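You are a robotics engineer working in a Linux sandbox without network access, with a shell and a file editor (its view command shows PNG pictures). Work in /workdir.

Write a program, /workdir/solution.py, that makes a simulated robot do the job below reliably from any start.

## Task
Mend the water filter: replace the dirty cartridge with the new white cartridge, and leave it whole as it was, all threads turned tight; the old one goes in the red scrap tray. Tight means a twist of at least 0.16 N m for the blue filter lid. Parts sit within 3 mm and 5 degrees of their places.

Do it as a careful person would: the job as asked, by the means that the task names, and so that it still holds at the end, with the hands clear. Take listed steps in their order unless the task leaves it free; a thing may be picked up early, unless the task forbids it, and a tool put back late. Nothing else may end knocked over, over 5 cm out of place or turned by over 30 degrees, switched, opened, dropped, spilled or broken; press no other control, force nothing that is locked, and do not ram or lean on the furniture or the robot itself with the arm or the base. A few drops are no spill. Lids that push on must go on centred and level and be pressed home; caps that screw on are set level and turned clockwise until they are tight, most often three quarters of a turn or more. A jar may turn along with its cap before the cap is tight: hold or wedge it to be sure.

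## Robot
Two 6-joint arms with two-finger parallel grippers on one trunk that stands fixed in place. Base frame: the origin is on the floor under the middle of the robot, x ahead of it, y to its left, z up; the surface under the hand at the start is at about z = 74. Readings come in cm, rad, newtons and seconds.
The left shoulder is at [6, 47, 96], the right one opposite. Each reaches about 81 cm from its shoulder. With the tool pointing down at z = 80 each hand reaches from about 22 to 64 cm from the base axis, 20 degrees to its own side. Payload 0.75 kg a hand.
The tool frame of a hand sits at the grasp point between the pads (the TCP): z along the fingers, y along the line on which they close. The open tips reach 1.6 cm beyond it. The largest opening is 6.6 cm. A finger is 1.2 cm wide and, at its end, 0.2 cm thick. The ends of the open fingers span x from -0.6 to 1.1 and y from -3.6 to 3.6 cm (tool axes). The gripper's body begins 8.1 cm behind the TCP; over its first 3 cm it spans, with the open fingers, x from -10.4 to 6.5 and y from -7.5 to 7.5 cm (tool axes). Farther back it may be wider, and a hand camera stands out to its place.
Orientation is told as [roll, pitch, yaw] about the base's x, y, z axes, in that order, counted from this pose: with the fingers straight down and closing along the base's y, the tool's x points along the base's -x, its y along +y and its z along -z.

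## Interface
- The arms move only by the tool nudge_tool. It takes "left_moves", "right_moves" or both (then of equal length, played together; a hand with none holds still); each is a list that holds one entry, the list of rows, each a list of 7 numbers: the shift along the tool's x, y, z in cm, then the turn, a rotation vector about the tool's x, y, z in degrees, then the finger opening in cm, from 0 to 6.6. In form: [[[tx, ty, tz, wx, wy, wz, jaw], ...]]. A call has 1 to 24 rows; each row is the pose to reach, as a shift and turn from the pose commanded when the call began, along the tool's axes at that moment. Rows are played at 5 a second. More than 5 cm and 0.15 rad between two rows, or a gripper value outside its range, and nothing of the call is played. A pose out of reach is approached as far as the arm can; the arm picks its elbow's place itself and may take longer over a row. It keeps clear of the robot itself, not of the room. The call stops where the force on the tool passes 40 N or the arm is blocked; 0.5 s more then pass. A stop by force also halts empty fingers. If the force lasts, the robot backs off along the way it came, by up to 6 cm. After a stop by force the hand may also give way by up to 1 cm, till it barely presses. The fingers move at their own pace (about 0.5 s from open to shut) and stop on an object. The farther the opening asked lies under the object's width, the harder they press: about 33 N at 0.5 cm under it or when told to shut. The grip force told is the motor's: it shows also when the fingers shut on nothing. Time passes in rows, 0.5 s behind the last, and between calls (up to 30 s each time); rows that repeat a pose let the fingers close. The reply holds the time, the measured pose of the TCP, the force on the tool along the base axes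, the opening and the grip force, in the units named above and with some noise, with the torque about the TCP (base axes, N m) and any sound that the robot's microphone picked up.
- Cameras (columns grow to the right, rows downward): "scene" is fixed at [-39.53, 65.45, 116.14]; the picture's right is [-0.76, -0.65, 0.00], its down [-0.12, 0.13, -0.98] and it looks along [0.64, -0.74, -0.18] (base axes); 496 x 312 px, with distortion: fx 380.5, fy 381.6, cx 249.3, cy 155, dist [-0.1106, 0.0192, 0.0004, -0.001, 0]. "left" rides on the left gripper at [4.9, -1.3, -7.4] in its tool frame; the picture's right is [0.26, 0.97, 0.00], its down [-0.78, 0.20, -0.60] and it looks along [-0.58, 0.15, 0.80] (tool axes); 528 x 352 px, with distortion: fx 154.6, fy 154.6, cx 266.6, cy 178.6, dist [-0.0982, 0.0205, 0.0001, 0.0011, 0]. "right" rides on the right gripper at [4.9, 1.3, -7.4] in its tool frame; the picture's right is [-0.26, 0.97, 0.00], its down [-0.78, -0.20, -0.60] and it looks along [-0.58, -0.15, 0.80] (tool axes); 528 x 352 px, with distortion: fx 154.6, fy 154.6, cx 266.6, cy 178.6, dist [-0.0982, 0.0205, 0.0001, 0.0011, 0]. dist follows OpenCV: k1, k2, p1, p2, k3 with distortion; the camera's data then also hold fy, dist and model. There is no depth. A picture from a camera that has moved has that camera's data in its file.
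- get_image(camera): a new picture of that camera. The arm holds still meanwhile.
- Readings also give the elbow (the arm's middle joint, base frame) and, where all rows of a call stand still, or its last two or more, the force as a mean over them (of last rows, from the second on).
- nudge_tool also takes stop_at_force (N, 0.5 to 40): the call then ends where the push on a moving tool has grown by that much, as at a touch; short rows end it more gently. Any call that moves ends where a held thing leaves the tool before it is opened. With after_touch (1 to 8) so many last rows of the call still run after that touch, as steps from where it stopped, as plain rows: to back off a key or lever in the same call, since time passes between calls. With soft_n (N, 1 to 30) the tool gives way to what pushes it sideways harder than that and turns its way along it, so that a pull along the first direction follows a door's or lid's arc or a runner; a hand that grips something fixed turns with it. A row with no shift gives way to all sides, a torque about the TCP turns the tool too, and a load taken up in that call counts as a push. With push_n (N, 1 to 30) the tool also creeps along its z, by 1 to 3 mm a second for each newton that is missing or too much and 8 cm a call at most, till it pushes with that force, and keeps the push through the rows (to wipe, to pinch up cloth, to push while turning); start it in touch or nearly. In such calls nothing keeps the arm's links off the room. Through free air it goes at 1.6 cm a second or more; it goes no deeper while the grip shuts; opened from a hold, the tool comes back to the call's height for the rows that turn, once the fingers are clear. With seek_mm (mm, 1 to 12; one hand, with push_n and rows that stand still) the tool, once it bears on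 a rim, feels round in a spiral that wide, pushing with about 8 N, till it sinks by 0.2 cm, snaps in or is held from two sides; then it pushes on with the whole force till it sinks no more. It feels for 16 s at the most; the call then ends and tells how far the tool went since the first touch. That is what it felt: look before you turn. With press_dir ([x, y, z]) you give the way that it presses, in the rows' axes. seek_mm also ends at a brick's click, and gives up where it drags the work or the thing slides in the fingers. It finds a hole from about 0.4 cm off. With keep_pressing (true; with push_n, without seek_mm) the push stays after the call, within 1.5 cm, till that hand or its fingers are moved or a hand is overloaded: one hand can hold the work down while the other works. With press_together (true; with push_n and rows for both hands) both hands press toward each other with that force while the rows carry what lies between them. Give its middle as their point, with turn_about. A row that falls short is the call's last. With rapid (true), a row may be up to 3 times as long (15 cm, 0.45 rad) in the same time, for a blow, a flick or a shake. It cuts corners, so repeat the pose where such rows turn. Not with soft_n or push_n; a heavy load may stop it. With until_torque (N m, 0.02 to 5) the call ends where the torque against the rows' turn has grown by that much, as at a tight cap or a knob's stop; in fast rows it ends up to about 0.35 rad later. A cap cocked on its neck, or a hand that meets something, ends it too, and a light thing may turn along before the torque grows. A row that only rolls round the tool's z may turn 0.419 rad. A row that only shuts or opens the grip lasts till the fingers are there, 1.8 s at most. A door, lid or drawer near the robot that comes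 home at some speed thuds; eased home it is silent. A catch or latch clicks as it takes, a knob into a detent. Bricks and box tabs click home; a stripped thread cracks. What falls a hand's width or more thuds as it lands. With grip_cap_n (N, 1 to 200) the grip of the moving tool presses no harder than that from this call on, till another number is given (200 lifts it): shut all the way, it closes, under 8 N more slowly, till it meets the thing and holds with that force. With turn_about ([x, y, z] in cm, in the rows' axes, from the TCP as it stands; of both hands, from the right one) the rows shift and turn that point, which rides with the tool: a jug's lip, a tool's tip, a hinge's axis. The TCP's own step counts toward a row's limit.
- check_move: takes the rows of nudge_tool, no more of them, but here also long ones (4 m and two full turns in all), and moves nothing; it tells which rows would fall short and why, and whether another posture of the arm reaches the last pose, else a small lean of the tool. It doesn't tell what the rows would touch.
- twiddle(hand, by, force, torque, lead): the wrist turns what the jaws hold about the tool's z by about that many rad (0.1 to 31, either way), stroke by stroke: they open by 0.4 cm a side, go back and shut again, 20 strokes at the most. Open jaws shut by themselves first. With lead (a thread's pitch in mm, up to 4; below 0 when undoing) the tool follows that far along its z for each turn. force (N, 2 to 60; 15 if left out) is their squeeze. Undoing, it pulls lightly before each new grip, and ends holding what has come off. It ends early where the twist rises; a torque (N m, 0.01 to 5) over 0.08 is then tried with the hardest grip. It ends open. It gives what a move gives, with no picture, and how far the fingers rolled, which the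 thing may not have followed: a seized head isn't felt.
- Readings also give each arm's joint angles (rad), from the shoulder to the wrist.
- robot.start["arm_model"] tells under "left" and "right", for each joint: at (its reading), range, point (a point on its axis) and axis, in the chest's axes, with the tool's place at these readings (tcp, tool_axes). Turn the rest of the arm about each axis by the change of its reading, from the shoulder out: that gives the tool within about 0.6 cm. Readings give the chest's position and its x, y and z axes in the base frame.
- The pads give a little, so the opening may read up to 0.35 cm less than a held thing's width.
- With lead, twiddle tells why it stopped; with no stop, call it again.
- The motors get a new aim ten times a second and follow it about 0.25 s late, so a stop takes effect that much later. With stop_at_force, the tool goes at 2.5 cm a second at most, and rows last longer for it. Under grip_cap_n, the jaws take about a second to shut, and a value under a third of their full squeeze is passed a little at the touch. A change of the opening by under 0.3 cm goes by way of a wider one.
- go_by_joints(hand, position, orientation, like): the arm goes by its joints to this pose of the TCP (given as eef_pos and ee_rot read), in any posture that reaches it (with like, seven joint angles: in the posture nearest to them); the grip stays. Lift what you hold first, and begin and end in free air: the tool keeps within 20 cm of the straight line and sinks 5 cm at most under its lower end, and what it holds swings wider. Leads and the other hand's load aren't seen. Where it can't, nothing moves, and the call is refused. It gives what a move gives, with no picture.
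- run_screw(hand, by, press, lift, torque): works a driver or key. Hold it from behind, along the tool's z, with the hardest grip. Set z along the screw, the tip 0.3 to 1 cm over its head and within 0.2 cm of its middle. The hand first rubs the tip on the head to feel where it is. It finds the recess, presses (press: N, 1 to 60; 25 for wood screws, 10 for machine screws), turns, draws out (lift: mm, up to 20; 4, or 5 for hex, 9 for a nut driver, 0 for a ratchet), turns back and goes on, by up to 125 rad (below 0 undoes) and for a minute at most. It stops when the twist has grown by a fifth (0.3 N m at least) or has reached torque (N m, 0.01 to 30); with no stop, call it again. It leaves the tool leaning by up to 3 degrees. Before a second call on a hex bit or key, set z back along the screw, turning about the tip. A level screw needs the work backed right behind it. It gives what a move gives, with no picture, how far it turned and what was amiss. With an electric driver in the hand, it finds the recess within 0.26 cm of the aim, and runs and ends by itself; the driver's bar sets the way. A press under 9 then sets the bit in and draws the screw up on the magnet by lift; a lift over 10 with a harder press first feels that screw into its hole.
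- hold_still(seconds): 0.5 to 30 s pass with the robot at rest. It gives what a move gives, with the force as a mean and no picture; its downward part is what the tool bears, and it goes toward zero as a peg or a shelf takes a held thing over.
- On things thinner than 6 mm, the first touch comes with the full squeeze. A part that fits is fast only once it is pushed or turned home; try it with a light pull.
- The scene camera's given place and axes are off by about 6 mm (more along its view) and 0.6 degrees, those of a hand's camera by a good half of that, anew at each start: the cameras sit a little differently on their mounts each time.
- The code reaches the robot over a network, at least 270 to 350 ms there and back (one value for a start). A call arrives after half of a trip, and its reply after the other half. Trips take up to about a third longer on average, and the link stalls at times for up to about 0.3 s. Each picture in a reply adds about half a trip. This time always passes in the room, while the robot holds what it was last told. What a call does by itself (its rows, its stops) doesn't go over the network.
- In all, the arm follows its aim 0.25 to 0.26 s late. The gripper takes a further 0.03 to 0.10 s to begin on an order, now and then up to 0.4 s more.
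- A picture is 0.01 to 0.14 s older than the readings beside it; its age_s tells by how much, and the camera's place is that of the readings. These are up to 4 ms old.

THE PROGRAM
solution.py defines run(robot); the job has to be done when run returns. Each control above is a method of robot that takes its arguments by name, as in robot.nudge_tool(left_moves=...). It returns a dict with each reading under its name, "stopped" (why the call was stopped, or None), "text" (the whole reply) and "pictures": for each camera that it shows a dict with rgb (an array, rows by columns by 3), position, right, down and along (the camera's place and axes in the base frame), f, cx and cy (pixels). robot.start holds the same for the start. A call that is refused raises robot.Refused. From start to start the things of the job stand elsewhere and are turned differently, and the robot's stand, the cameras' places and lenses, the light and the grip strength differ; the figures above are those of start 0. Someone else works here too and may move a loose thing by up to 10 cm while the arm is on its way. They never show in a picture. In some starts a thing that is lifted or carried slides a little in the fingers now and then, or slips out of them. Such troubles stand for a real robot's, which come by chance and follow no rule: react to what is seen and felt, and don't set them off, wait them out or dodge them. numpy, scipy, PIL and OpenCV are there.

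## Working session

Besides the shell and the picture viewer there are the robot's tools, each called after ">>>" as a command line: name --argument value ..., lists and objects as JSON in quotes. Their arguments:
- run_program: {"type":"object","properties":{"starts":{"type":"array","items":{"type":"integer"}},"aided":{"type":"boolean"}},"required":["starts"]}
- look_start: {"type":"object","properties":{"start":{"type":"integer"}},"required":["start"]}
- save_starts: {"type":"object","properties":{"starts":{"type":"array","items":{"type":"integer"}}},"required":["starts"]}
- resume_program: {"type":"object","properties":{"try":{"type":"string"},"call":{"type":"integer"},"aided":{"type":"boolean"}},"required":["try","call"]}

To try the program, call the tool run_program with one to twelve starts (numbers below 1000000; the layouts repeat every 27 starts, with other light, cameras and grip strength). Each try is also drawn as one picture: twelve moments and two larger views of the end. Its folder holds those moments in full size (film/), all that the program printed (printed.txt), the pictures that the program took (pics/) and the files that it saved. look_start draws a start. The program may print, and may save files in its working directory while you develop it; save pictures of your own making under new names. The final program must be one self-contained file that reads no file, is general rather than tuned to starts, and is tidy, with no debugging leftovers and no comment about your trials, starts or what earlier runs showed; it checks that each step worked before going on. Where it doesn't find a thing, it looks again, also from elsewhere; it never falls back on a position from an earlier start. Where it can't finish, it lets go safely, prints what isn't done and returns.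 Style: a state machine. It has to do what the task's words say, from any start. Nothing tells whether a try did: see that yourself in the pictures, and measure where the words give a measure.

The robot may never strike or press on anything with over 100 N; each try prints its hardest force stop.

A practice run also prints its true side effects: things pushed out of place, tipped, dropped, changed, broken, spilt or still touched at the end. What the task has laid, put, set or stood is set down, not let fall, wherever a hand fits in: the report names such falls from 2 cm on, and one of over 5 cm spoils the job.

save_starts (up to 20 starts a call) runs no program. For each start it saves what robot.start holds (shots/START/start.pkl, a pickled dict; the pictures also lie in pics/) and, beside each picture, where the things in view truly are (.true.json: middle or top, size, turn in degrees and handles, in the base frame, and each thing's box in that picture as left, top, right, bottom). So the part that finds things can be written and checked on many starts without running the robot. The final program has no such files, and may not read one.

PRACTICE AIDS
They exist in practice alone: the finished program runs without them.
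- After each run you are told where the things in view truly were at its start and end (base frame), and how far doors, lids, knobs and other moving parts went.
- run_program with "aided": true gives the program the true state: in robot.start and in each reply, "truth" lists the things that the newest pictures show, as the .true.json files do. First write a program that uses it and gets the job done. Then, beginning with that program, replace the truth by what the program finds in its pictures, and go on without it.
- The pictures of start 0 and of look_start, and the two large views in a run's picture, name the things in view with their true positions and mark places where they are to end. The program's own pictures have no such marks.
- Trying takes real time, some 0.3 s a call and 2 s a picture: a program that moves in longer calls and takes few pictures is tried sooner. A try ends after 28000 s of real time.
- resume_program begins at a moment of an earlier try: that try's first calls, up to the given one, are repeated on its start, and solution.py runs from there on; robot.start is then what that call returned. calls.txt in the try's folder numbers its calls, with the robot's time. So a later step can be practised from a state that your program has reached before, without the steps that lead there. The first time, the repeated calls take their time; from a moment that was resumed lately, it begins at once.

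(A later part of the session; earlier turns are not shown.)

```bash
cd /workdir; cat src/70_job*
```

```text
# ---------------------------------------------------------------- the job

STEPS = ["survey", "unscrew", "park_lid", "park_cap", "scrap_old", "insert_new", "refit_cap", "set_lid", "tighten",
         "put_back", "withdraw"]
THREAD = 3 * 2 * np.pi    # from tight to free: whole turns, so the lid ends facing as it was set on
WIND_UP = 0.4             # how far the hand is turned back when it sets the lid on
SNUG, TIGHT = 0.25, 0.36  # N m: the least twist that counts, and the twist aimed for
SURVEY = {  # places of the tool, each with its yaw and lean
    "left": [(40, 14, 103, -0.7, 0.4), (44, 13, 100, -2.2, 0.0), (46, 16, 100, 0.6, 0.0), (48, 18, 100, -0.6, 0.7)],
    "right": [(40, -30, 105, 0.5, 0.3), (34, -40, 103, 0.2, 0.0), (42, -20, 100, -0.9, 0.0), (46, -16, 103, 0.7, 0.6),
              (34, -8, 104, 0.9, 0.3), (42, -13, 100, 2.3, 0.0), (38, -16, 100, 0.7, 0.0)],
}


class Job(Bench):
    """The state machine. Each state does one step, checks it and names the next state."""

    def __init__(self, robot):
        super().__init__(robot)
        self.wound = THREAD       # how far the lid is screwed on
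        self.step = None          # the state to go back to after a recovery
        self.drawn = np.zeros(3)  # how far the filter has been carried from its place

    def scan(self, shift=0.0):
        """Take pictures all over the table."""
        views = []
        for arm in self.left, self.right:
            views.append(arm.look())
            for *p, yaw, lean in SURVEY[arm.side]:
                arm.move(Pose(np.add(p, shift), tool_axes(yaw, lean)))
                views.append(arm.look())
            self.rest(arm)
        return views

    def survey(self):
        """Calibrate the arms and find the things."""
        views = self.scan(shift=2.0 if self.table.views else 0.0)
        views = views[1:] + views[:1]
        for _ in range(2):
            views = [view for view in views if not self.table.add(view)]
        self.table.adjust(3)
        views = self.table.views
        if any(sum(view.arm is arm for view in views) < len(SURVEY[arm.side]) for arm in self.arms):
            raise Trouble("too few pictures show the table")
        for thing in self.housing, self.new, self.holder, self.tray:
            if not thing.find(views, [TABLE], avoid=None if thing is self.housing else self.housing):
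                raise Trouble(f"the {thing.name} is not to be seen")
        if not self.lid.find(views, [SHUT], self.housing.pose.p, 3):
            raise Trouble("the lid is not to be seen")
        self.cap.pose, self.old.pose = (upright(at(self.housing.pose.p, z)) for z in (CAPPED, SEATED))
        self.chart_room()
        return self.unscrew

    def shift_filter(self, by):
        """Slide the filter a short way, with most of its weight taken off the table."""
        arm, housing = self.right, self.housing
        goal = housing.pose.p + by
        housing.grips = [option for option in (housing.by_lid if self.wound > 1 else housing.by_neck)
                         if arm.reaches(upright(goal + 2 * UP, arm.heading(goal)) @ option.hold)]
        self.take(arm, housing)
        start, tool = housing.pose, arm.pose()
        try:
            arm.rise(tool.p[2] + 1.2, step=0.4)
            arm.move(Pose(tool.p + by + 1.5 * UP, tool.rot), step=0.5)
        finally:
            arm.lower(arm.pose().level(tool.p[2] - 0.3))
            arm.let_go()
            arm.rise(98.0)
            way = at(arm.pose().p - tool.p, 0)
            housing.pose = Pose(start.p + way, start.rot)
            self.move_along(housing, start.p)
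            self.drawn += way
        self.locate_site(arm, housing, 100.0)

    def draw_near(self, spare):
        """Bring the filter to where the right hand can turn its lid, with `spare` cm of height left over."""
        place = self.housing.pose
        high = upright(at(place.p, LOOSE + 2.0 + spare)) @ self.lid.by_bar.hold
        lack = self.right.drawn_in(high).p - high.p

        def room(way):
            others = [thing for thing in self.standing() if apart(thing.pose.p, place.p) > 2]
            return min([thing.gap(place(Housing.PLATE) + way).min() for thing in others] + [1.0])

        if lack.any():
            ways = [turn(UP * veer) @ lack * (1 + 1.5 / norm(lack)) / np.cos(veer) for veer in SWIVELS[:5]]
            self.shift_filter(max(ways, key=room))

    def lid_is_on(self):
        return self.wound > 0 and apart(self.lid.pose.p, self.housing.pose.p) < 3

    def find_lid(self, spare):
        """Find the filter with the lid on it, and have it within reach."""
        arm = self.right
        arm.jaw = OPEN
        self.locate_site(arm, self.housing, 100.0)
        if self.wound > 1:
            self.draw_near(spare)
        p = at(self.housing.pose.p, np.interp(self.wound, (0, THREAD), (LOOSE, SHUT)))
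        views = [arm.look()]
        self.travel(arm, (upright(p, arm.heading(p)) @ self.lid.by_bar.hold).raised(HOVER))
        self.locate(arm, self.lid, views + [arm.look()], p[2])

    def stroke(self, angle, per_row, **options):
        """Grip the lid's bar anew and turn it by up to `angle`, pressing the filter onto the table."""
        arm, lid, sign = self.right, self.lid, np.sign(angle)

        def pose(about):
            return upright(at(lid.pose(UP * 6.5), lid.pose.p[2]), half_turned(lid.pose.yaw, about))

        held = arm.load is lid
        if held:
            self.release(arm, rise=2.0)
        wound_back = pose(arm.heading(lid.pose.p) + sign * 78 * DEG)
        if held:
            arm.move((wound_back @ lid.by_bar.hold).raised(2.2), swing=0.14)
        else:
            self.travel(arm, (wound_back @ lid.by_bar.hold).raised(HOVER))
        if not lid.measure([arm.look()], wound_back):
            raise Trouble("the lid is not where the hand expects it")
        self.seize(arm, lid, pose(wound_back.yaw), lid.by_bar)
        before = arm.q[5]
        arm.roll(sign * min(abs(angle), 165 * DEG - sign * before), per_row, push_n=8, **options)
        self.wound += arm.q[5] - before

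    def unscrew(self):
        self.find_lid(spare=3.0)
        while self.wound > -0.5:
            self.stroke(-self.wound - 0.7, 15 * DEG)
        self.release(self.right)
        return self.park_lid

    def park_lid(self):
        arm, housing = self.right, self.housing
        self.wound, before = 0.0, housing.pose
        self.lid.handy = arm.heading(before.p) + WIND_UP - before.yaw
        self.pick_up(arm, self.lid)
        if housing.measure([arm.look()], before.raised(2.0)) and housing.pose.p[2] > TABLE + 1:
            housing.pose, self.wound = before, np.pi
            arm.lower(arm.pose().raised(-4))
            self.release(arm)
            return self.unscrew
        housing.pose = before
        self.lift(arm, CAPPED + 4.0)
        self.stand_aside(arm, easy=56)
        return self.park_cap

    def park_cap(self):
        self.pick_up(self.right, self.cap, then=[at(self.holder.pose.p, IN_HOLDER)])
        self.holster_cap(self.right)
        return self.scrap_old

    def scrap_old(self):
        arm, old = self.right, self.old
        self.pick_up(arm, old)
        self.lift(arm, self.housing.top() + 2.0)
        p = at(self.locate_site(arm, self.tray, 100.0), IN_TRAY)
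        self.put(arm, p, 1.0, slack=1.2)
        self.confirm(arm, old, p, within=2.5)
        return self.insert_new

    def insert_new(self):
        arm, new = self.right, self.new
        self.fetch(new, at(self.housing.pose.p, SEATED))
        p = at(self.locate_site(arm, self.housing, 101.0), SEATED)
        self.put(arm, p, self.housing.top() + 0.7 - SEATED)
        self.confirm(arm, new, p)
        return self.refit_cap

    def refit_cap(self):
        arm, cap, new = self.right, self.cap, self.new
        self.pick_up(arm, cap, then=[at(new.pose.p, CAPPED)])
        self.travel(arm, (upright(new.pose.p, arm.heading(new.pose.p) - arm.hold.yaw) @ arm.hold).level(96.0))
        self.locate(arm, new)
        p = at(new.pose.p, CAPPED)
        self.put(arm, p, 1.5)
        self.confirm(arm, cap, p)
        return self.set_lid

    def set_lid(self):
        arm, lid, housing = self.right, self.lid, self.housing
        if self.lid_is_on():
            return self.tighten
        self.wound = 0.0
        if not arm.load:
            self.locate_site(arm, housing, 100.0)
            self.draw_near(spare=0.5)
        self.fetch(lid, at(housing.pose.p, LOOSE + 2))
        p = at(self.locate_site(arm, housing, 97.0), LOOSE)
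        yaw = arm.heading(p) + WIND_UP - arm.hold.yaw
        yaw = np.clip(half_turned(housing.pose.yaw, yaw), yaw - 0.45, yaw + 0.45)  # the bar along the pipes
        yaw = self.line_up(arm, p, CAPPED + 1.1 - LOOSE, [yaw]).yaw
        view = arm.look()
        self.check_hold(arm, view)
        if arm.hold.p[2] > lid.grips[0].hold.p[2] + lid.may_slide:
            self.lift(arm, CAPPED + 4.0)
            self.stand_aside(arm, easy=56)
            return self.set_lid
        p = at(fit_pose(housing, [view], housing.pose, ON_TABLE, (4, 3, 2))[0].p, LOOSE)
        outward = turn(UP * arm.heading(p))[:, 0]  # the way that the soft arm yields when it bears down
        tool = upright(p - 0.13 * outward, yaw) @ arm.hold
        arm.settle(tool.raised(0.7), arm.hold.inverse().p, within=0.07, height=0.3)
        arm.lower(tool.raised(-0.1), step=0.4)
        try:
            for angle in 0.03, 0.07, 0.25, 0.45, 0.65:  # turning lets the lid find the neck and starts the thread
                self.wound = angle
                arm.move(upright(p - 0.18 * outward - 0.2 * UP, yaw - angle) @ arm.hold, swing=0.05)
        finally:
            if arm.load:
                self.release(arm)
        self.confirm(arm, lid, p, within=1.5)
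        return self.tighten

    def tighten(self):
        arm, lid = self.right, self.lid
        if not self.lid_is_on():
            return self.set_lid
        self.find_lid(spare=0.0)
        while self.wound < 1.5 * THREAD:
            self.stroke(np.pi, 8 * DEG, until_torque=0.22)
            for _ in range(10):
                if not (arm.stopped or 0.14 < arm.twist) or arm.twist > TIGHT or arm.q[5] > 168 * DEG:
                    break
                arm.roll((3 if arm.twist > SNUG else 5) * DEG, 2 * DEG, push_n=10)
            if arm.twist > TIGHT or (arm.twist > SNUG and arm.q[5] < 160 * DEG):
                break
        else:
            self.release(arm)
            self.wound = 0.0
            return self.set_lid
        print(f"  the lid bears a twist of {arm.twist:.2f} N m")
        arm.roll(-2 * DEG, 2 * DEG)
        self.release(arm)
        self.confirm(arm, lid, at(lid.pose.p, SHUT), within=1.0)
        return self.put_back

    def put_back(self):
        self.last = None
        if norm(self.drawn) > 1:
            self.shift_filter(-self.drawn)
        return self.withdraw

    def withdraw(self):
        if self.right.load or self.left.load:
            self.back_off()
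        for arm in self.arms:
            if arm.load:
                self.put(arm, self.free_spot(arm, easy=99), 2.0, slack=3.0)
            self.rest(arm)
        return None

    def recover(self):
        """After a step that went wrong: raise the hands, see where things are now and right what has fallen over."""
        self.back_off()
        thing = self.last
        if self.right.load or self.left.load or not thing:
            return self.step
        self.rest(self.right)
        views = self.scan()
        for site in self.housing, self.holder, self.tray:
            before = site.pose.p
            site.find(views, [TABLE], before, avoid=self.housing if site is self.holder else None)
            self.move_along(site, before)
        for within in 30, 60:
            stands, lies = (shape.find(views, shape.levels, thing.pose.p, within) for shape in (thing, thing.fallen))
            if stands or lies:
                break
        if lies > stands:
            thing.pose = thing.fallen.pose
            if thing is self.old and self.tray.gap(thing.pose.p) == 0:
                return self.insert_new
            self.stand_up(thing)
        return self.step


def run(robot):
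    job = Job(robot)
    state, visits = job.survey, Counter()
    while state:
        if state != job.recover:
            job.step = state
        visits[state, job.step] += 1
        if visits[state, job.step] > 5:
            print("Not done:", ", ".join(STEPS[STEPS.index(job.step.__name__):]))
            state = None if job.step == job.withdraw else job.withdraw
            continue
        print(state.__name__)
        try:
            state = state()
        except (Trouble, robot.Refused, ValueError, cv2.error) as trouble:
            print(f"  {trouble}")
            state = job.recover
```

```bash
cd /workdir; cat src/60_bench*
```

```text
# ---------------------------------------------------------------- handling

HOVER = 3.8
HAND = np.vstack([plane(np.linspace(-10.4, 6.5, 9), np.linspace(-7.5, 7.5, 9), -8.1).reshape(-1, 3),
                  plane(np.linspace(-2, 2, 3), np.linspace(-7, 7, 9), -3.5).reshape(-1, 3),
                  box(1, 3.6, 1.6, 1.6), box(1, 5.3, -1, -1)])
SWIVELS = np.array([0, 20, -20, 40, -40, 60, -60, 90, -90]) * DEG


class Bench:
    """The arms, the things on the table and the ways of looking at and handling them."""

    def __init__(self, robot):
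        self.arms = self.right, self.left = Arm(robot, "right"), Arm(robot, "left")
        self.table = Table(self.arms)
        self.housing, self.lid, self.cap, self.holder, self.tray = Housing(), Lid(), Cap(), Holder(), Tray()
        self.old = Cartridge("old cartridge", brown, any_edge, dark_brown, DIM)
        self.new = Cartridge("new cartridge", pale, BRIGHT, pale, NOT_WOOD)
        self.things = [self.housing, self.lid, self.cap, self.holder, self.tray, self.old, self.new]
        self.last = None  # the thing that a hand went for last
        self.room = None  # how far each cell of the table lies from its edge and from things that are not the job's

    def standing(self):
        """The things whose place is known and that no hand holds."""
        return [thing for thing in self.things if thing.pose and thing not in (self.right.load, self.left.load)]

    def chart_room(self):
        known = self.table.bare() | np.any([thing.gap(Table.GRID) < 2.5 for thing in self.standing()], 0)
        known = cv2.morphologyEx(np.pad(np.uint8(known), 30), cv2.MORPH_CLOSE, np.ones((41, 41)))
        self.room = cv2.distanceTransform(known, cv2.DIST_L2, 5)[30:-30, 30:-30] / Table.PER_CM

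    def clearance(self, tool, p):
        """The room between a hand that works at p and the things around."""
        points = tool(HAND)
        gaps = [np.hypot(beside, np.maximum(points[:, 2] - top, 0)).min()
                for thing in self.standing() if apart(thing.pose.p, p) > 2 for beside, top in thing.blocks(points)]
        return min(gaps + [3.0])

    def stance(self, arm, p, hold, yaws=None, least=0.5):
        """The upright pose at p in which the arm has most room for a thing so held; None if there is none."""
        poses = [upright(p, yaw) for yaw in (arm.heading(p) + SWIVELS - hold.yaw if yaws is None else yaws)]
        rooms = [(self.clearance(pose @ hold, p), pose) for pose in poses]
        for room, pose in sorted(rooms, key=lambda option: -option[0]):
            if room > least and arm.reaches(pose @ hold) and arm.reaches((pose @ hold).raised(HOVER)):
                return pose
        return None

    def free_spot(self, arm, easy):
        """A near place on the table for the load, best within `easy` cm of the right shoulder."""
        thing, grid = arm.load, Table.GRID
        gap = np.min([other.gap(grid) for other in self.standing()], 0) - thing.radius
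        far, way = (np.linalg.norm(grid[..., :2] - p[:2], axis=2) for p in (self.right.shoulder, thing.pose.p))
        cost = way + 5 * np.maximum([4 - gap, 8 - self.room, far - easy], 0).sum(0)
        free = (gap > 1.5) & (self.room > thing.radius + 2) & (np.roll(self.room, -4 * Table.PER_CM, 0) > 8)
        grid, cost, free = grid[::4, ::4], cost[::4, ::4], free[::4, ::4]
        for place in grid[free][cost[free].argsort()]:
            if self.stance(arm, place, arm.hold, least=1.8):
                return place
        raise Trouble(f"there is no free place for the {thing.name}")

    def travel(self, arm, goal):
        """Go up, across and down to a pose, over whatever stands near the way."""
        now = arm.pose()
        hang = arm.hold.p[2] + 2.5 if arm.load else 4.0
        heights = [now.p[2], goal.p[2], TABLE + hang]
        for thing in self.standing():
            for beside, top in thing.blocks(np.linspace(now.p, goal.p, 20)):
                if beside.min() < 14:
                    heights.append(top + (hang if beside.min() < 7.5 else -2))
        if apart(now.p, goal.p) > 0.6:
            arm.rise(max(heights), step=3.0)
            if max(heights) > goal.p[2] + 0.6:
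                arm.move(goal.level(max(heights)))
        arm.move(goal)

    def rest(self, arm):
        p = np.array([34.0, 38.0 * np.sign(arm.shoulder[1]), 104.0])
        if norm(arm.pose().p - p) > 5:
            self.travel(arm, Pose(p, tool_axes(arm.heading(p))))

    def back_off(self):
        """Let go of what is not being carried, and raise the hands."""
        for arm in self.arms:
            if arm.load is self.housing or (arm.load is self.lid and arm.width < 2):
                self.release(arm)
            if not arm.load:
                arm.grip(np.clip(arm.opening + 2.0, 3.0, OPEN))
            arm.rise(min(arm.pose().p[2] + 12, 101.0) if arm.load else 101.0)

    def view_of(self, arm, p, side, height):
        """Take a picture in which p shows beyond the fingertips, shifted to one side by this slope."""
        rot = turn(UP * (arm.heading(p) - arm.hold.yaw)) @ arm.hold.rot if arm.load else tool_axes(arm.heading(p), 0.3)
        ray, camera = rot @ [0, side, 1], rot @ arm.mount.p
        place = p + ray * (height + camera[2] - p[2]) / ray[2] - camera
        place[0] = np.clip(place[0], p[0] - 4 if arm.load else min(p[0], 24), p[0])
        self.travel(arm, Pose(place, rot))
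        return arm.look()

    def locate(self, arm, thing, views=None, z=None):
        """Find a thing near its last place: from here or in the given views, else from other places too."""
        views, near = views or [arm.look()], thing.pose.p
        avoid = self.housing if thing is self.holder else None
        for side in (0.35, -0.35, 0.0, None):
            if thing.find(views, [z or thing.level()], near, avoid=avoid):
                return
            if side is not None:
                views = views[-1:] + [self.view_of(arm, near, side, 101.0)]
        raise Trouble(f"the {thing.name} is not to be seen")

    def locate_site(self, arm, thing, height):
        """Find what a load is to go onto, looking past the load."""
        p = thing.pose.p
        view = self.view_of(arm, p, 0.4 if arm.heading(arm.pose().p) < arm.heading(p) else -0.4, height)
        if arm.load:
            self.check_hold(arm, view)
        self.locate(arm, thing, [view])
        self.move_along(thing, p)
        return thing.pose.p

    def move_along(self, thing, before):
        """Note that whatever sits on a thing has moved with it from its place before."""
        for other in self.standing():
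            if other is not thing and apart(other.pose.p, before) < 1.5:
                other.pose = Pose(at(thing.pose.p, other.pose.p[2]), other.pose.rot)

    def plan_grasp(self, arm, thing, then=()):
        """The thing's pose and a grip that takes it and could also put it at the places `then`, or None."""
        p = thing.pose.p
        handy = [] if thing.handy is None else [half_turned(thing.pose.yaw + thing.handy, arm.heading(p))]
        for option in thing.grips:
            pose = (self.stance(arm, p, option.hold, handy, least=1.8)
                    or self.stance(arm, p, option.hold, thing.grip_yaws()))
            if pose and all(self.stance(arm, place, option.hold) for place in then):
                return pose, option
        return None

    def take(self, arm, thing, then=()):
        """Grip a standing thing, looking again until it is where the hand expects it."""
        self.rest(self.left if arm is self.right else self.right)
        arm.jaw = OPEN
        for _ in range(4):
            plan, before = self.plan_grasp(arm, thing, then), thing.pose
            if plan is None:
                raise Trouble(f"the {arm.side} hand cannot get at the {thing.name}")
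            pose, option = plan
            tool = pose @ option.hold
            tops = [other.top() for other in self.standing() if apart(other.pose.p, pose.p) < 1.5]
            self.travel(arm, tool.level(max(tool.p[2] + HOVER, max(tops) + 3.0)))
            self.locate(arm, thing)
            if thing is self.housing:
                self.move_along(thing, before.p)
            turned = thing.grip_yaws() is not None and abs(wrap(thing.pose.yaw - before.yaw, thing.period)) > 0.1
            if norm(thing.pose.p - before.p) < 1.2 and not turned:
                return self.seize(arm, thing, upright(thing.pose.p, pose.yaw), option)
        raise Trouble(f"the {thing.name} does not stay in its place")

    def seize(self, arm, thing, pose, option):
        """Come down on a thing at a pose, shut the fingers and check that they hold it."""
        tool = pose @ option.hold
        arm.jaw = OPEN if option.width > 2 else 2.9
        if option is not self.lid.by_bar:
            arm.settle(tool.level(arm.pose().p[2] - 1), within=0.15, height=0.8)
            if arm.lower(tool.raised(0.6), step=2.0) > 0.6:
                raise Trouble(f"the fingers are held up on their way to the {thing.name}")
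        arm.settle(tool, within=0.16 if option is self.lid.by_bar else 0.1, height=0.12 if thing is self.cap else 0.25)
        hold = upright(pose.p, thing.pose.yaw).inverse() @ arm.pose()
        arm.grip(0)
        if abs(arm.opening - option.width) > 0.4:
            raise Trouble(f"the fingers missed the {thing.name}")
        arm.load, arm.hold, arm.width = thing, hold, arm.opening

    def lift(self, arm, z):
        """Raise the load straight up until its foot is seen at height z."""
        arm.rise(z + arm.hold.p[2], step=0.7)
        self.check_hold(arm, arm.look())
        arm.rise(z + arm.hold.p[2], step=0.7)

    def pick_up(self, arm, thing, then=()):
        """Take a thing and lift it a little. If it slides in the fingers, set it down and take it anew."""
        self.last = thing
        for final in False, False, True:
            if arm.load is not thing:
                self.take(arm, thing, then)
                limit = arm.hold.p[2] + thing.may_slide
                self.lift(arm, thing.pose.p[2] + 2.5)
                if arm.hold.p[2] > limit and not final:
                    self.put(arm, thing.pose.p, 1.5, [thing.pose.yaw])

    def check_hold(self, arm, view):
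        """See how the load sits in the fingers: it may have slid down and swung."""
        thing, tool = arm.load, view.tool()
        before = tool @ arm.hold.inverse()

        def fit(guess, swing):
            pivot = upright(UP * (guess.inverse()(tool.p)[2] - 0.8), arm.hold.yaw)
            frame = guess @ pivot @ tipped(swing)
            spread = 0.2, 0.1, 0.4, 0.003, 0.06 if swing else 0.003, 0.05
            return fit_pose(thing, [view], frame @ pivot.inverse(), spread, (6, 4, 3, 2), frame)

        def better(first, second):
            return second if second[1] > first[1] + 0.04 else first

        pose, share = fit(before, 0)
        for slide in 0.6, 1.2, 1.8, 2.4, -0.6:
            if share < 0.75:
                pose, share = better((pose, share), fit(before.raised(-slide), 0))
        if share < 0.5 or norm(pose.p - before.p) > 0.8:
            pose, share = reduce(better, [fit(pose, swing) for swing in (0.08, -0.08, 0.22, -0.22)], (pose, share))
        if share < 0.35:
            raise Trouble(f"the {thing.name} does not sit right in the hand")
        arm.hold = view.hold = pose.inverse() @ tool

    def line_up(self, arm, p, entry, yaws=None, within=0.1):
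        """Bring the load's foot to `entry` cm over p and, from a high entry, down to 1.3 cm; gives its pose at p."""
        thing, pose = arm.load, self.stance(arm, p, arm.hold, yaws) or self.stance(arm, p, arm.hold)
        if pose is None:
            raise Trouble(f"the {arm.side} hand cannot bring the {thing.name} to {p.round(1)}")
        self.travel(arm, (pose @ arm.hold).raised(entry + 2.0))
        self.check_hold(arm, arm.look())
        tool = pose @ arm.hold
        arm.settle(tool.raised(entry), arm.hold.inverse().p, within, height=0.3)
        if entry > 3 and (arm.lower(tool.raised(entry - 1.6)) > 0.5 or arm.lower(tool.raised(1.3), step=1.2) > 0.5):
            raise Trouble(f"the {thing.name} is held up on its way down")
        return pose

    def put(self, arm, p, entry, yaws=None, slack=0.45):
        """Lower the load until it rests at p and let go."""
        tool = self.line_up(arm, p, entry, yaws, within=slack / 4.5) @ arm.hold
        if entry > 3:
            arm.settle(tool.raised(1.0), arm.hold.inverse().p, height=0.3)
        gap = arm.lower(tool.raised(-0.6 - slack / 2))
        if gap < 0.12:
            raise Trouble(f"nothing bears the {arm.load.name}")
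        if gap > 0.6 + 1.5 * slack:
            self.check_hold(arm, arm.look())
            if (arm.pose() @ arm.hold.inverse()).p[2] > p[2] + slack:
                raise Trouble(f"the {arm.load.name} does not go home")
        self.release(arm)

    def release(self, arm, rise=HOVER):
        """Let go of a load that rests on something, and rise clear of it."""
        thing, tool = arm.load, arm.pose()
        thing.pose = tool @ arm.hold.inverse()
        arm.let_go()
        arm.rise(max(tool.p[2] + rise, thing.top() + 2.5))
        arm.grip(OPEN)

    def confirm(self, arm, thing, p, within=0.45):
        """Check that a thing stands upright at p. In doubt look from the side, also whether the housing has moved."""
        def in_place():
            off = thing.pose(UP * thing.height) - UP * thing.height - p
            return norm(off[:2]) < within and abs(off[2]) < 0.5

        views = [arm.look()]
        if thing.measure(views, upright(p, thing.pose.yaw)) and in_place():
            return
        views.append(self.view_of(arm, p + UP * thing.height, 0.35, p[2] + thing.height + 7))
        before = self.housing.pose.p
        if apart(before, p) < 1.5:
            self.locate(arm, self.housing, views)
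            self.move_along(self.housing, before)
            p = at(self.housing.pose.p, p[2])
        self.locate(arm, thing, views, p[2])
        thing.measure(views, thing.pose)
        if not in_place():
            raise Trouble(f"the {thing.name} does not sit in its place")

    def stand_aside(self, arm, easy):
        """Stand the load on a free place of the table."""
        thing, p = arm.load, self.free_spot(arm, easy)
        self.put(arm, p, 1.0, slack=1.2)
        self.confirm(arm, thing, p, within=15)

    def fetch(self, thing, site):
        """Pick a thing up with the right hand; the left hand first brings it nearer if it stands too far off."""
        if self.right.load is thing:
            return
        if self.left.load or not self.plan_grasp(self.right, thing, then=[site]):
            self.pick_up(self.left, thing)
            self.stand_aside(self.left, easy=65)
        self.pick_up(self.right, thing, then=[site])

    def stand_up(self, thing):
        """Take a thing that lies on its side and set it upright."""
        arm = self.right if self.plan_grasp(self.right, thing.fallen) else self.left
        self.take(arm, thing.fallen)
        arm.load, arm.hold = thing, thing.fallen.lie.inverse() @ arm.hold
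        self.lift(arm, TABLE + 4.0)
        if thing is self.cap:
            self.holster_cap(arm)
        else:
            self.stand_aside(arm, easy=60)

    def holster_cap(self, arm):
        p = at(self.locate_site(arm, self.holder, 92.0), IN_HOLDER)
        self.put(arm, p, 1.5)
        self.confirm(arm, self.cap, p, within=0.7)
```

```bash
cd /workdir; cat src/40_fit* src/50_things*
```

```text
# ---------------------------------------------------------------- fitting shapes to outlines

def rings(*profile):
    """Points on circles about the z axis, each given as (radius, z)."""
    angles = np.linspace(0, 2 * np.pi, 48, endpoint=False)
    return np.vstack([np.c_[r * np.cos(angles), r * np.sin(angles), np.full(48, z)] for r, z in profile])


def box(half_x, half_y, low, high):
    return np.array([[x, y, z] for x in (-half_x, half_x) for y in (-half_y, half_y) for z in (low, high)])


def silhouette(view, points):
    """The corners of a convex body's outline, as indices."""
    local = (points - view.p) @ view.rot
    flat = local[:, :2] / np.maximum(local[:, 2:], 0.3)
    return cv2.convexHull(flat.astype(np.float32), returnPoints=False)[:, 0]


def outline(view, points, spacing=2.0):
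    """Evenly spaced points of a convex body's outline: their weights on the corners, pixels and outward normals."""
    corners = silhouette(view, points)
    corners = np.r_[corners, corners[0]]
    steps = np.linalg.norm(np.diff(view.project(points[corners]), axis=0), axis=1)
    way = np.r_[0, np.cumsum(np.clip(steps, 1e-6, 400))]
    where = np.interp(np.arange(0, way[-1], spacing), way, np.arange(len(way)))
    edge = np.minimum(where.astype(int), len(steps) - 1)
    mix = np.zeros((len(where), len(points)))
    mix[np.arange(len(edge)), corners[edge]] += 1 - (where - edge)
    mix[np.arange(len(edge)), corners[edge + 1]] += where - edge
    uv = view.project(mix @ points)
    along = view.project(mix @ points + 1e-3 * (points[corners[edge + 1]] - points[corners[edge]])) - uv
    normals = along[:, ::-1] * [1, -1] / (np.linalg.norm(along, axis=1, keepdims=True) + 1e-12)
    return mix, uv, normals


def cover(view, bodies, margin=0):
    """The pixels that convex bodies take up."""
    mask = np.zeros(view.rgb.shape[:2], np.uint8)
    for body in bodies:
        cv2.fillPoly(mask, [np.rint(np.clip(outline(view, body, 4.0)[1], -2000, 2000)).astype(np.int32)], 1)
    return cv2.dilate(mask, np.ones((2 * margin + 1,) * 2)).astype(np.float32)


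def free_pixels(view, wanted=None):
    """The pixels that the fingers leave free, and their load too unless that is the wanted thing."""
    tool = view.tool()
    blade = np.vstack([box(0.65, 0.15, 1.7, 1.7) + [0, 0.15, 0], box(1.0, 0, -6.5, -6.5) + [0, 0.2, 0],
                       box(1.6, 0, -7.0, -3.5) + [0, 3.6, 0]])
    knuckle = box(2.1, 1.5, -7.0, -4.0) + [0, 2.5, 0]
    bodies = [tool((part + [0, view.opening / 2, 0]) * [1, side, 1]) for part in (blade, knuckle) for side in (-1, 1)]
    if view.load not in (None, wanted):
        bodies += [(tool @ view.hold.inverse())(part.points) for part in view.load.parts]
    return 1 - cover(view, bodies, 2)


Part = namedtuple("Part", "points contrast hidden_by", defaults=[()])
Part.__doc__ = """A convex part of a thing: its corners, how the colours inside and outside tell its edge (None if it
only hides other parts), and the parts that may hide its outline."""
CONTRAST = 7


def find_edges(view, contrast, free, uv, normals, reach):
    """How far along each normal the strongest edge lies, and how strong it is."""
    offsets = np.arange(-reach - 1.5, reach + 1.6, 0.5)
    line = uv[:, None] + normals[:, None] * offsets[:, None]
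    values, usable = sample(view.smooth, line), sample(free, line) > 0.99
    fall = contrast(values[:, :-4], values[:, 4:]) * (usable[:, :-4] & usable[:, 4:])
    best = 1 + fall[:, 1:-1].argmax(1)
    before, peak, after = (fall[np.arange(len(uv)), best + k] for k in (-1, 0, 1))
    shift = offsets[2 + best] + 0.25 * (after - before) / np.maximum(2 * peak - before - after, 1e-6)
    return shift, peak * (peak >= np.maximum(before, after)) * (np.minimum(before, after) > 0)


class Edges:
    """The edges that some views show near the outline of a thing at a pose."""

    def __init__(self, thing, views, pose, reach):
        self.found, self.visible, self.strength = [], 0, 0
        for view, clear in views:
            for points, contrast, hidden_by in thing.parts:
                if contrast is None or ((pose(points) - view.p) @ view.rot)[:, 2].min() < 1:
                    continue
                free = clear * (1 - cover(view, [pose(thing.parts[k].points) for k in hidden_by], 1))
                mix, uv, normals = outline(view, pose(points))
                shift, strength = find_edges(view, contrast, free, uv, normals, reach)
                good = strength > CONTRAST
                self.visible += (sample(cv2.erode(free, np.ones((3, 3))), uv[None]) > 0.99).sum()
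                self.strength += np.minimum(strength[good], 5 * CONTRAST).sum()
                self.found.append((view, mix[good] @ points, (uv + normals * shift[:, None])[good], normals[good]))
        self.visible = max(self.visible, 25)
        self.strength /= self.visible

    def misses(self, pose):
        """By how many pixels the outline at a pose misses each edge."""
        return np.concatenate([[]] + [((view.project(pose(points)) - uv) * normals).sum(1)
                                      for view, points, uv, normals in self.found])


def fit_pose(thing, views, guess, spread, reaches, frame=None):
    """Fit a thing's pose to its edges; gives the pose and the share of the outline that lies on an edge.

    spread is the likely size of the guess's error: three shifts and three turns, in `frame`.
    """
    views = [(view, free_pixels(view, thing)) for view in views]
    frame = frame or Pose(guess.p)
    local, spread, numbers = frame.inverse() @ guess, np.array(spread), np.zeros(6)

    def pose(x):
        return frame @ Pose(x[:3] * spread[:3], turn(x[3:] * spread[3:])) @ local

    def misfit(x, edges, scale):
        misses = edges.misses(pose(x))
        return np.r_[np.sign(misses) * scale * np.sqrt(np.log1p((misses / scale) ** 2)), x]

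    for reach in reaches:
        edges = Edges(thing, views, pose(numbers), reach)
        numbers = least_squares(misfit, numbers, args=(edges, max(0.6, reach / 4)), max_nfev=15).x
    return pose(numbers), (abs(edges.misses(pose(numbers))) < 1).sum() / edges.visible


# ---------------------------------------------------------------- things

def ramp(value, low, high):
    return np.clip((value - low) / (high - low), 0, 1)


def blue(r, g, b):
    return ramp(b / r, 1.1, 1.4)


def navy(r, g, b):
    return ramp(r - b, 30, 12) * ramp(r, 120, 90)


def yellow(r, g, b):
    return ramp(b / g, 0.58, 0.42) * ramp(g / r, 0.58, 0.68)


def red(r, g, b):
    return ramp(r / g, 1.7, 2.1) * ramp(b / g, 0.6, 0.75)


def pale(r, g, b):
    return ramp(b / r, 0.66, 0.78) * ramp(r, 70, 100) * ramp(b / r, 1.3, 1.15)


def brown(r, g, b):
    return ramp(r / b, 1.35, 1.6) * ramp(r / g, 2.2, 1.9)


def dark_brown(r, g, b):
    return brown(r, g, b) * ramp(r / cv2.dilate(r * brown(r, g, b) + 1, np.ones((61, 61))), 0.85, 0.75)


def hole(r, g, b):
    return ramp(r / cv2.morphologyEx(r, cv2.MORPH_CLOSE, np.ones((31, 31))), 0.65, 0.45)


def other_than(tint):
    return lambda r, g, b: 1 - tint(r, g, b)


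def more(*weights):
    """The contrast of an edge inside which this blend of red, green and blue is stronger."""
    return lambda inside, outside: (inside - outside) @ np.float32(weights)


def any_edge(inside, outside):
    return abs(inside - outside).max(2)


def navy_edge(inside, outside):
    return any_edge(inside, outside) * navy(*cv2.split(inside))


SEATED, CAPPED, SHUT, LOOSE = TABLE + 3.6, TABLE + 15.8, TABLE + 11.9, TABLE + 12.8  # cartridge, cap, lid, lid
IN_HOLDER, ON_STEM, IN_TRAY = TABLE + 2.3, TABLE + 0.9, TABLE + 0.4
NOT_WOOD, NOT_RED, BRIGHT, DIM = more(-0.6, 0, 1), more(-1, 0, 0.4), more(0, 0.3, 0.7), more(-0.7, -0.3, 0)
ON_TABLE = (1, 1, 1e-3, 1e-4, 1e-4, 0.1)  # the spread of a standing thing's pose
Mark = namedtuple("Mark", "tint height inner outer")
Mark.__doc__ = "A level ring about a standing thing's axis that shows one tint."
Grip = namedtuple("Grip", "hold width")
Grip.__doc__ = "A way to take a thing: the tool's pose in its frame and the opening that holds it."


def grip(height, depth, lean, width):
    """The grip in which a thing's axis crosses the pads at this height, `depth` beyond the TCP."""
    rot = tool_axes(0, lean)
    return Grip(Pose(UP * height - depth * rot[:, 2], rot), width)


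class Thing:
    """A part of the job. Its frame lies in the middle of the face that it stands on."""

    PER_CM = 3
    name, parts, marks, grips = "", [], [], []
    radius = height = 0.0  # of the cylinder that the hand has to keep clear of
    bases = []             # low boxes to keep clear of too: half their sides, and their height
    may_slide = 0.0        # how far it may slide in the fingers before it is gripped anew
    period = None          # the turn after which it looks the same; None if it is round
    levels = [TABLE]       # the heights at which it may stand
    fallen = None          # the same thing lying on its side
    handy = None           # the yaw in its frame at which it is best taken; None if any will do

    def __init__(self):
        self.pose = None

    def top(self):
        return self.pose.p[2] + self.height

    def level(self):
        return min(self.levels, key=lambda z: abs(z - self.pose.p[2]))

    def grip_yaws(self):
        """The yaws of its frame at which its grips fit; None if they fit all round."""
        return None

    def blocks(self, points):
        """How far points lie beside its body and each of its bases, with the height of that block's top."""
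        local = upright(self.pose.p, self.pose.yaw).inverse()(points)[..., :2]
        yield np.maximum(np.linalg.norm(local, axis=-1) - self.radius, 0), self.top()
        for *half, height in self.bases:
            yield np.linalg.norm(np.maximum(abs(local) - half, 0), axis=-1), self.pose.p[2] + height

    def gap(self, points):
        """How far points lie from it, seen from above."""
        return np.min([beside for beside, _ in self.blocks(points)], 0)

    def spots(self, views, z, near=None, within=14, avoid=None):
        """The likeliest places at which the thing may stand on height z, with how well its tints show there."""
        low, high = ((15, -60), (80, 35)) if near is None else (near[:2] - within - 12, near[:2] + within + 12)
        floor = plane(*(np.arange(a, b, 1 / self.PER_CM) for a, b in zip(low, high)), z)
        score = np.ones(floor.shape[:2])
        if near is not None:
            score *= np.linalg.norm(floor - at(near, z), axis=2) < within
        if avoid is not None:
            score *= avoid.gap(floor) > 0
        frees = [free_pixels(view) for view in views]
        for tint, height, inner, outer in self.marks:
            grid, votes = floor + UP * height, 0
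            for view, free in zip(views, frees):
                ray = view.p - grid
                weight = ramp(ray[..., 2:] / np.linalg.norm(ray, axis=2, keepdims=True) ** 3, 0, 1 / 25 ** 2)
                tinted = tint(*cv2.split(view.smooth + 4)) * free
                votes += weight * sample(np.dstack([tinted, free]), view.project(grid))
            steps = np.arange(-int(outer * self.PER_CM), int(outer * self.PER_CM) + 1) / self.PER_CM
            radii = np.hypot(*np.meshgrid(steps, steps))
            ring = (radii >= inner) & (radii <= outer)
            shown, seen = cv2.split(cv2.filter2D(votes, -1, ring / ring.sum()))
            score *= (np.maximum(shown, 0) / (seen + 0.05)) ** (1 / len(self.marks))
        peaks = np.argwhere((score >= cv2.dilate(score, np.ones((9, 9)))) & (score > 0.5))
        return sorted(((score[i, j], floor[i, j]) for i, j in peaks), key=lambda spot: -spot[0])[:4]

    def best_turn(self, views, p, reach):
        """The upright pose at p whose outline meets the strongest edges."""
        if not self.period:
            return upright(p)
        views = [(view, free_pixels(view)) for view in views]
        poses = [upright(p, yaw) for yaw in np.arange(0, self.period, 6 * DEG)]
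        return max(poses, key=lambda pose: Edges(self, views, pose, reach).strength)

    def find(self, views, levels, near=None, within=14, avoid=None):
        """Look for the thing standing on one of these levels; tells how well it shows, 0 if it is not there."""
        best, found = 0.35, False
        spots = [spot for z in levels for spot in self.spots(views, z, near, within, avoid)]
        for score, p in sorted(spots, key=lambda spot: -spot[0]):
            nearest = sorted(views, key=lambda view: -view.detail(p + UP * self.height / 2))[:4]
            last = at(self.pose.p, p[2]) if self.pose and apart(self.pose.p, p) < self.radius else p
            for start, first in (last, (5, 4, 3)), (p, (9, 5, 3)), (p, (5, 4, 3)):
                if score * 0.75 < best:
                    break
                pose = upright(start)
                for reaches in first, (3, 2):
                    pose = self.best_turn(nearest, pose.p, reaches[1])
                    pose, share = fit_pose(self, nearest, pose, ON_TABLE, reaches)
                if score * share > best and apart(pose.p, start) < 4:
                    best, found, self.pose = score * share, True, pose
        return best * found

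    def measure(self, views, guess):
        """Fit the place, height and tilt of the thing near where it should be; tells whether it is there."""
        pose, share = max((fit_pose(self, views, guess, (0.5, 0.5, 0.5, 0.01, 0.01, 0.05), reaches)
                           for reaches in ((4, 2, 2), (8, 4, 2, 2))), key=lambda fit: fit[1])
        there = share > 0.5 and bool(self.spots(views, pose.p[2], pose(UP * self.marks[0].height), 1.5))
        if there:
            self.pose = pose
        return there


class Fallen(Thing):
    """A thing that lies on its side. `lie` is its pose in a frame on the table under its middle."""

    def __init__(self, thing, lie, parts, marks, grips, period=2 * np.pi):
        super().__init__()
        self.name, self.lie, self.marks, self.period = "fallen " + thing.name, lie, marks, period
        self.parts = [part._replace(points=lie(part.points)) for part in parts]
        self.grips = [Grip(lie @ hold, width) for hold, width in grips if (lie @ hold).tilt > 125 * DEG]
        self.radius, _, self.height = np.vstack([abs(part.points) for part in self.parts]).max(0)

    def grip_yaws(self):
        return self.pose.yaw + np.arange(0, 2 * np.pi, self.period)


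class Housing(Thing):
    """The clear tube on its blue base and metal plate."""

    PLATE = plane(np.linspace(-8.0, 8.0, 9), np.linspace(-6.5, 6.5, 9), 0.0)
    name, radius, height, period = "housing", 3.3, 13.0, np.pi
    bases = [(8.0, 6.5, 0.4), (7.0, 1.0, 3.2)]
    by_lid = [grip(15.8, 0.4, lean, 5.7) for lean in (0.45, 0.7, 0.9)]
    by_neck = [grip(11.9, 0.6, lean, 5.1) for lean in (0.45, 0.7, 0.9)]
    parts = [Part(box(8.03, 6.53, 0.4, 0.4), NOT_WOOD, (1, 2)),
             Part(rings((3.32, 0.4), (3.32, 4.1), (3.0, 4.4)), NOT_RED, (2, 3)),
             Part(rings((2.6, 4.4), (2.9, 19.5)), None),
             Part(box(7.0, 1.0, 1.0, 3.2), None)]
    marks = [Mark(pale, 0.4, 4.2, 6.3), Mark(other_than(pale), 2.0, 0, 3), Mark(other_than(brown), 2.0, 2.4, 4.2),
             Mark(other_than(pale), 0, 10.4, 11.5)]


class Lid(Thing):
    """The blue screw lid, turned by the bar on its top and carried by its body."""

    name, radius, height, period = "lid", 2.9, 7.6, np.pi
    by_bar = grip(7.7, 0, 0, 1.1)
    grips, may_slide = [grip(2.4, 0.6, lean, 5.7) for lean in (0.25, 0.45, 0.65)], 1.0
    parts = [Part(rings((2.9, 0.2), (2.9, 5.35), (2.6, 5.65)), NOT_RED, (1,)),
             Part(np.vstack([box(2.22, 0.53, 5.65, 7.5), box(2.07, 0.38, 7.65, 7.65)]), navy_edge)]
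    marks = [Mark(blue, 5.6, 0, 2.5), Mark(other_than(blue), 5.6, 3.3, 4.2)]
    levels = [LOOSE, SHUT, TABLE]

    def __init__(self):
        super().__init__()
        self.fallen = Fallen(self, Pose([-3.0, 0, 2.9]) @ tipped(np.pi / 2), self.parts,
                             [Mark(blue, 3.5, 0, 2.5), Mark(other_than(blue), 3.5, 5.0, 6.0)],
                             [grip(3.0, 0.4, lean, 5.7) for lean in (0.7, 0.9, 1.1, 1.3)])


class Cap(Thing):
    """The yellow disc that centres the cartridge under the lid, taken by its knob. A stem hangs below it."""

    name, radius, height = "centring cap", 2.2, 1.5
    grips, may_slide = [grip(1.05 + 0.5 * min(lean, 0.5), 1.15, lean, 1.25) for lean in (0.12, 0.3, 0.5, 0.7)], 0.35
    parts = [Part(rings((2.15, 0), (2.15, 0.43)), more(0.3, 0.7, -1.5), (1,)),
             Part(rings((0.65, 0.43), (0.65, 1.5)), any_edge)]
    marks = [Mark(yellow, 0.4, 0.7, 1.9), Mark(other_than(yellow), 0.4, 2.5, 3.2)]
    levels = [CAPPED, IN_HOLDER, ON_STEM]

    def __init__(self):
        super().__init__()
        self.fallen = Fallen(self, Pose([0, 0, 1.02]) @ tipped(0.49), self.parts,
                             [mark._replace(height=1.5) for mark in self.marks],
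                             [option._replace(hold=upright(0 * UP, spin * DEG) @ option.hold)
                              for spin in (0, 40, -40, 80, -80, 130, -130) for option in self.grips])


class Cartridge(Thing):
    """A cartridge, taken near its upper end."""

    radius, height = 2.0, 12.2
    grips, may_slide = [grip(11.35, 0.5, lean, 3.8) for lean in (0.48, 0.65)], 0.7
    levels = [SEATED, TABLE]

    def __init__(self, name, tint, contrast, side_tint, side_contrast):
        super().__init__()
        self.name = name
        self.parts = [Part(rings((1.95, 12.2)), contrast), Part(rings((0.83, 12.2)), DIM),
                      Part(rings((1.97, 0), (1.97, 12.0)), any_edge, (0,))]
        self.marks = [Mark(hole, 12.2, 0, 0.7), Mark(tint, 12.2, 1.1, 1.75), Mark(other_than(hole), 12.2, 1.1, 1.75)]
        self.fallen = Fallen(self, Pose([-6.1, 0, 1.95]) @ tipped(np.pi / 2),
                             [Part(rings((1.95, 0), (1.95, 12.2)), side_contrast)],
                             [Mark(side_tint, 2.5, 0, 1.6), Mark(side_tint, 2.5, 0, 6.0),
                              Mark(other_than(side_tint), 2.5, 3.5, 8.0)],
                             [grip(10.4, 0.6, lean, 3.8) for lean in (0.95, 1.15, 1.35, 1.55)], np.pi)


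class Holder(Thing):
    name, radius, height, bases, period = "cap holder", 2.8, 2.3, [(2.8, 2.8, 1.0)], np.pi / 2
    parts = [Part(box(2.8, 2.8, 1.0, 1.0), more(-0.3, 0, 1))]
    marks = [Mark(pale, 1.0, 1.3, 2.7), Mark(other_than(pale), 1.0, 4.0, 5.0)]


class Tray(Thing):
    name, radius, height, bases, period = "scrap tray", 6.0, 3.0, [(6.0, 9.0, 3.0)], np.pi
    parts = [Part(np.vstack([box(5.9, 8.9, 3.0, 3.0), box(5.5, 8.5, 0, 0)]), more(0.1, -1, 0.75))]
    marks = [Mark(red, 1.5, 0, 5.5), Mark(red, 1.5, 0, 9.5), Mark(other_than(red), 1.5, 10.0, 12.0)]
```

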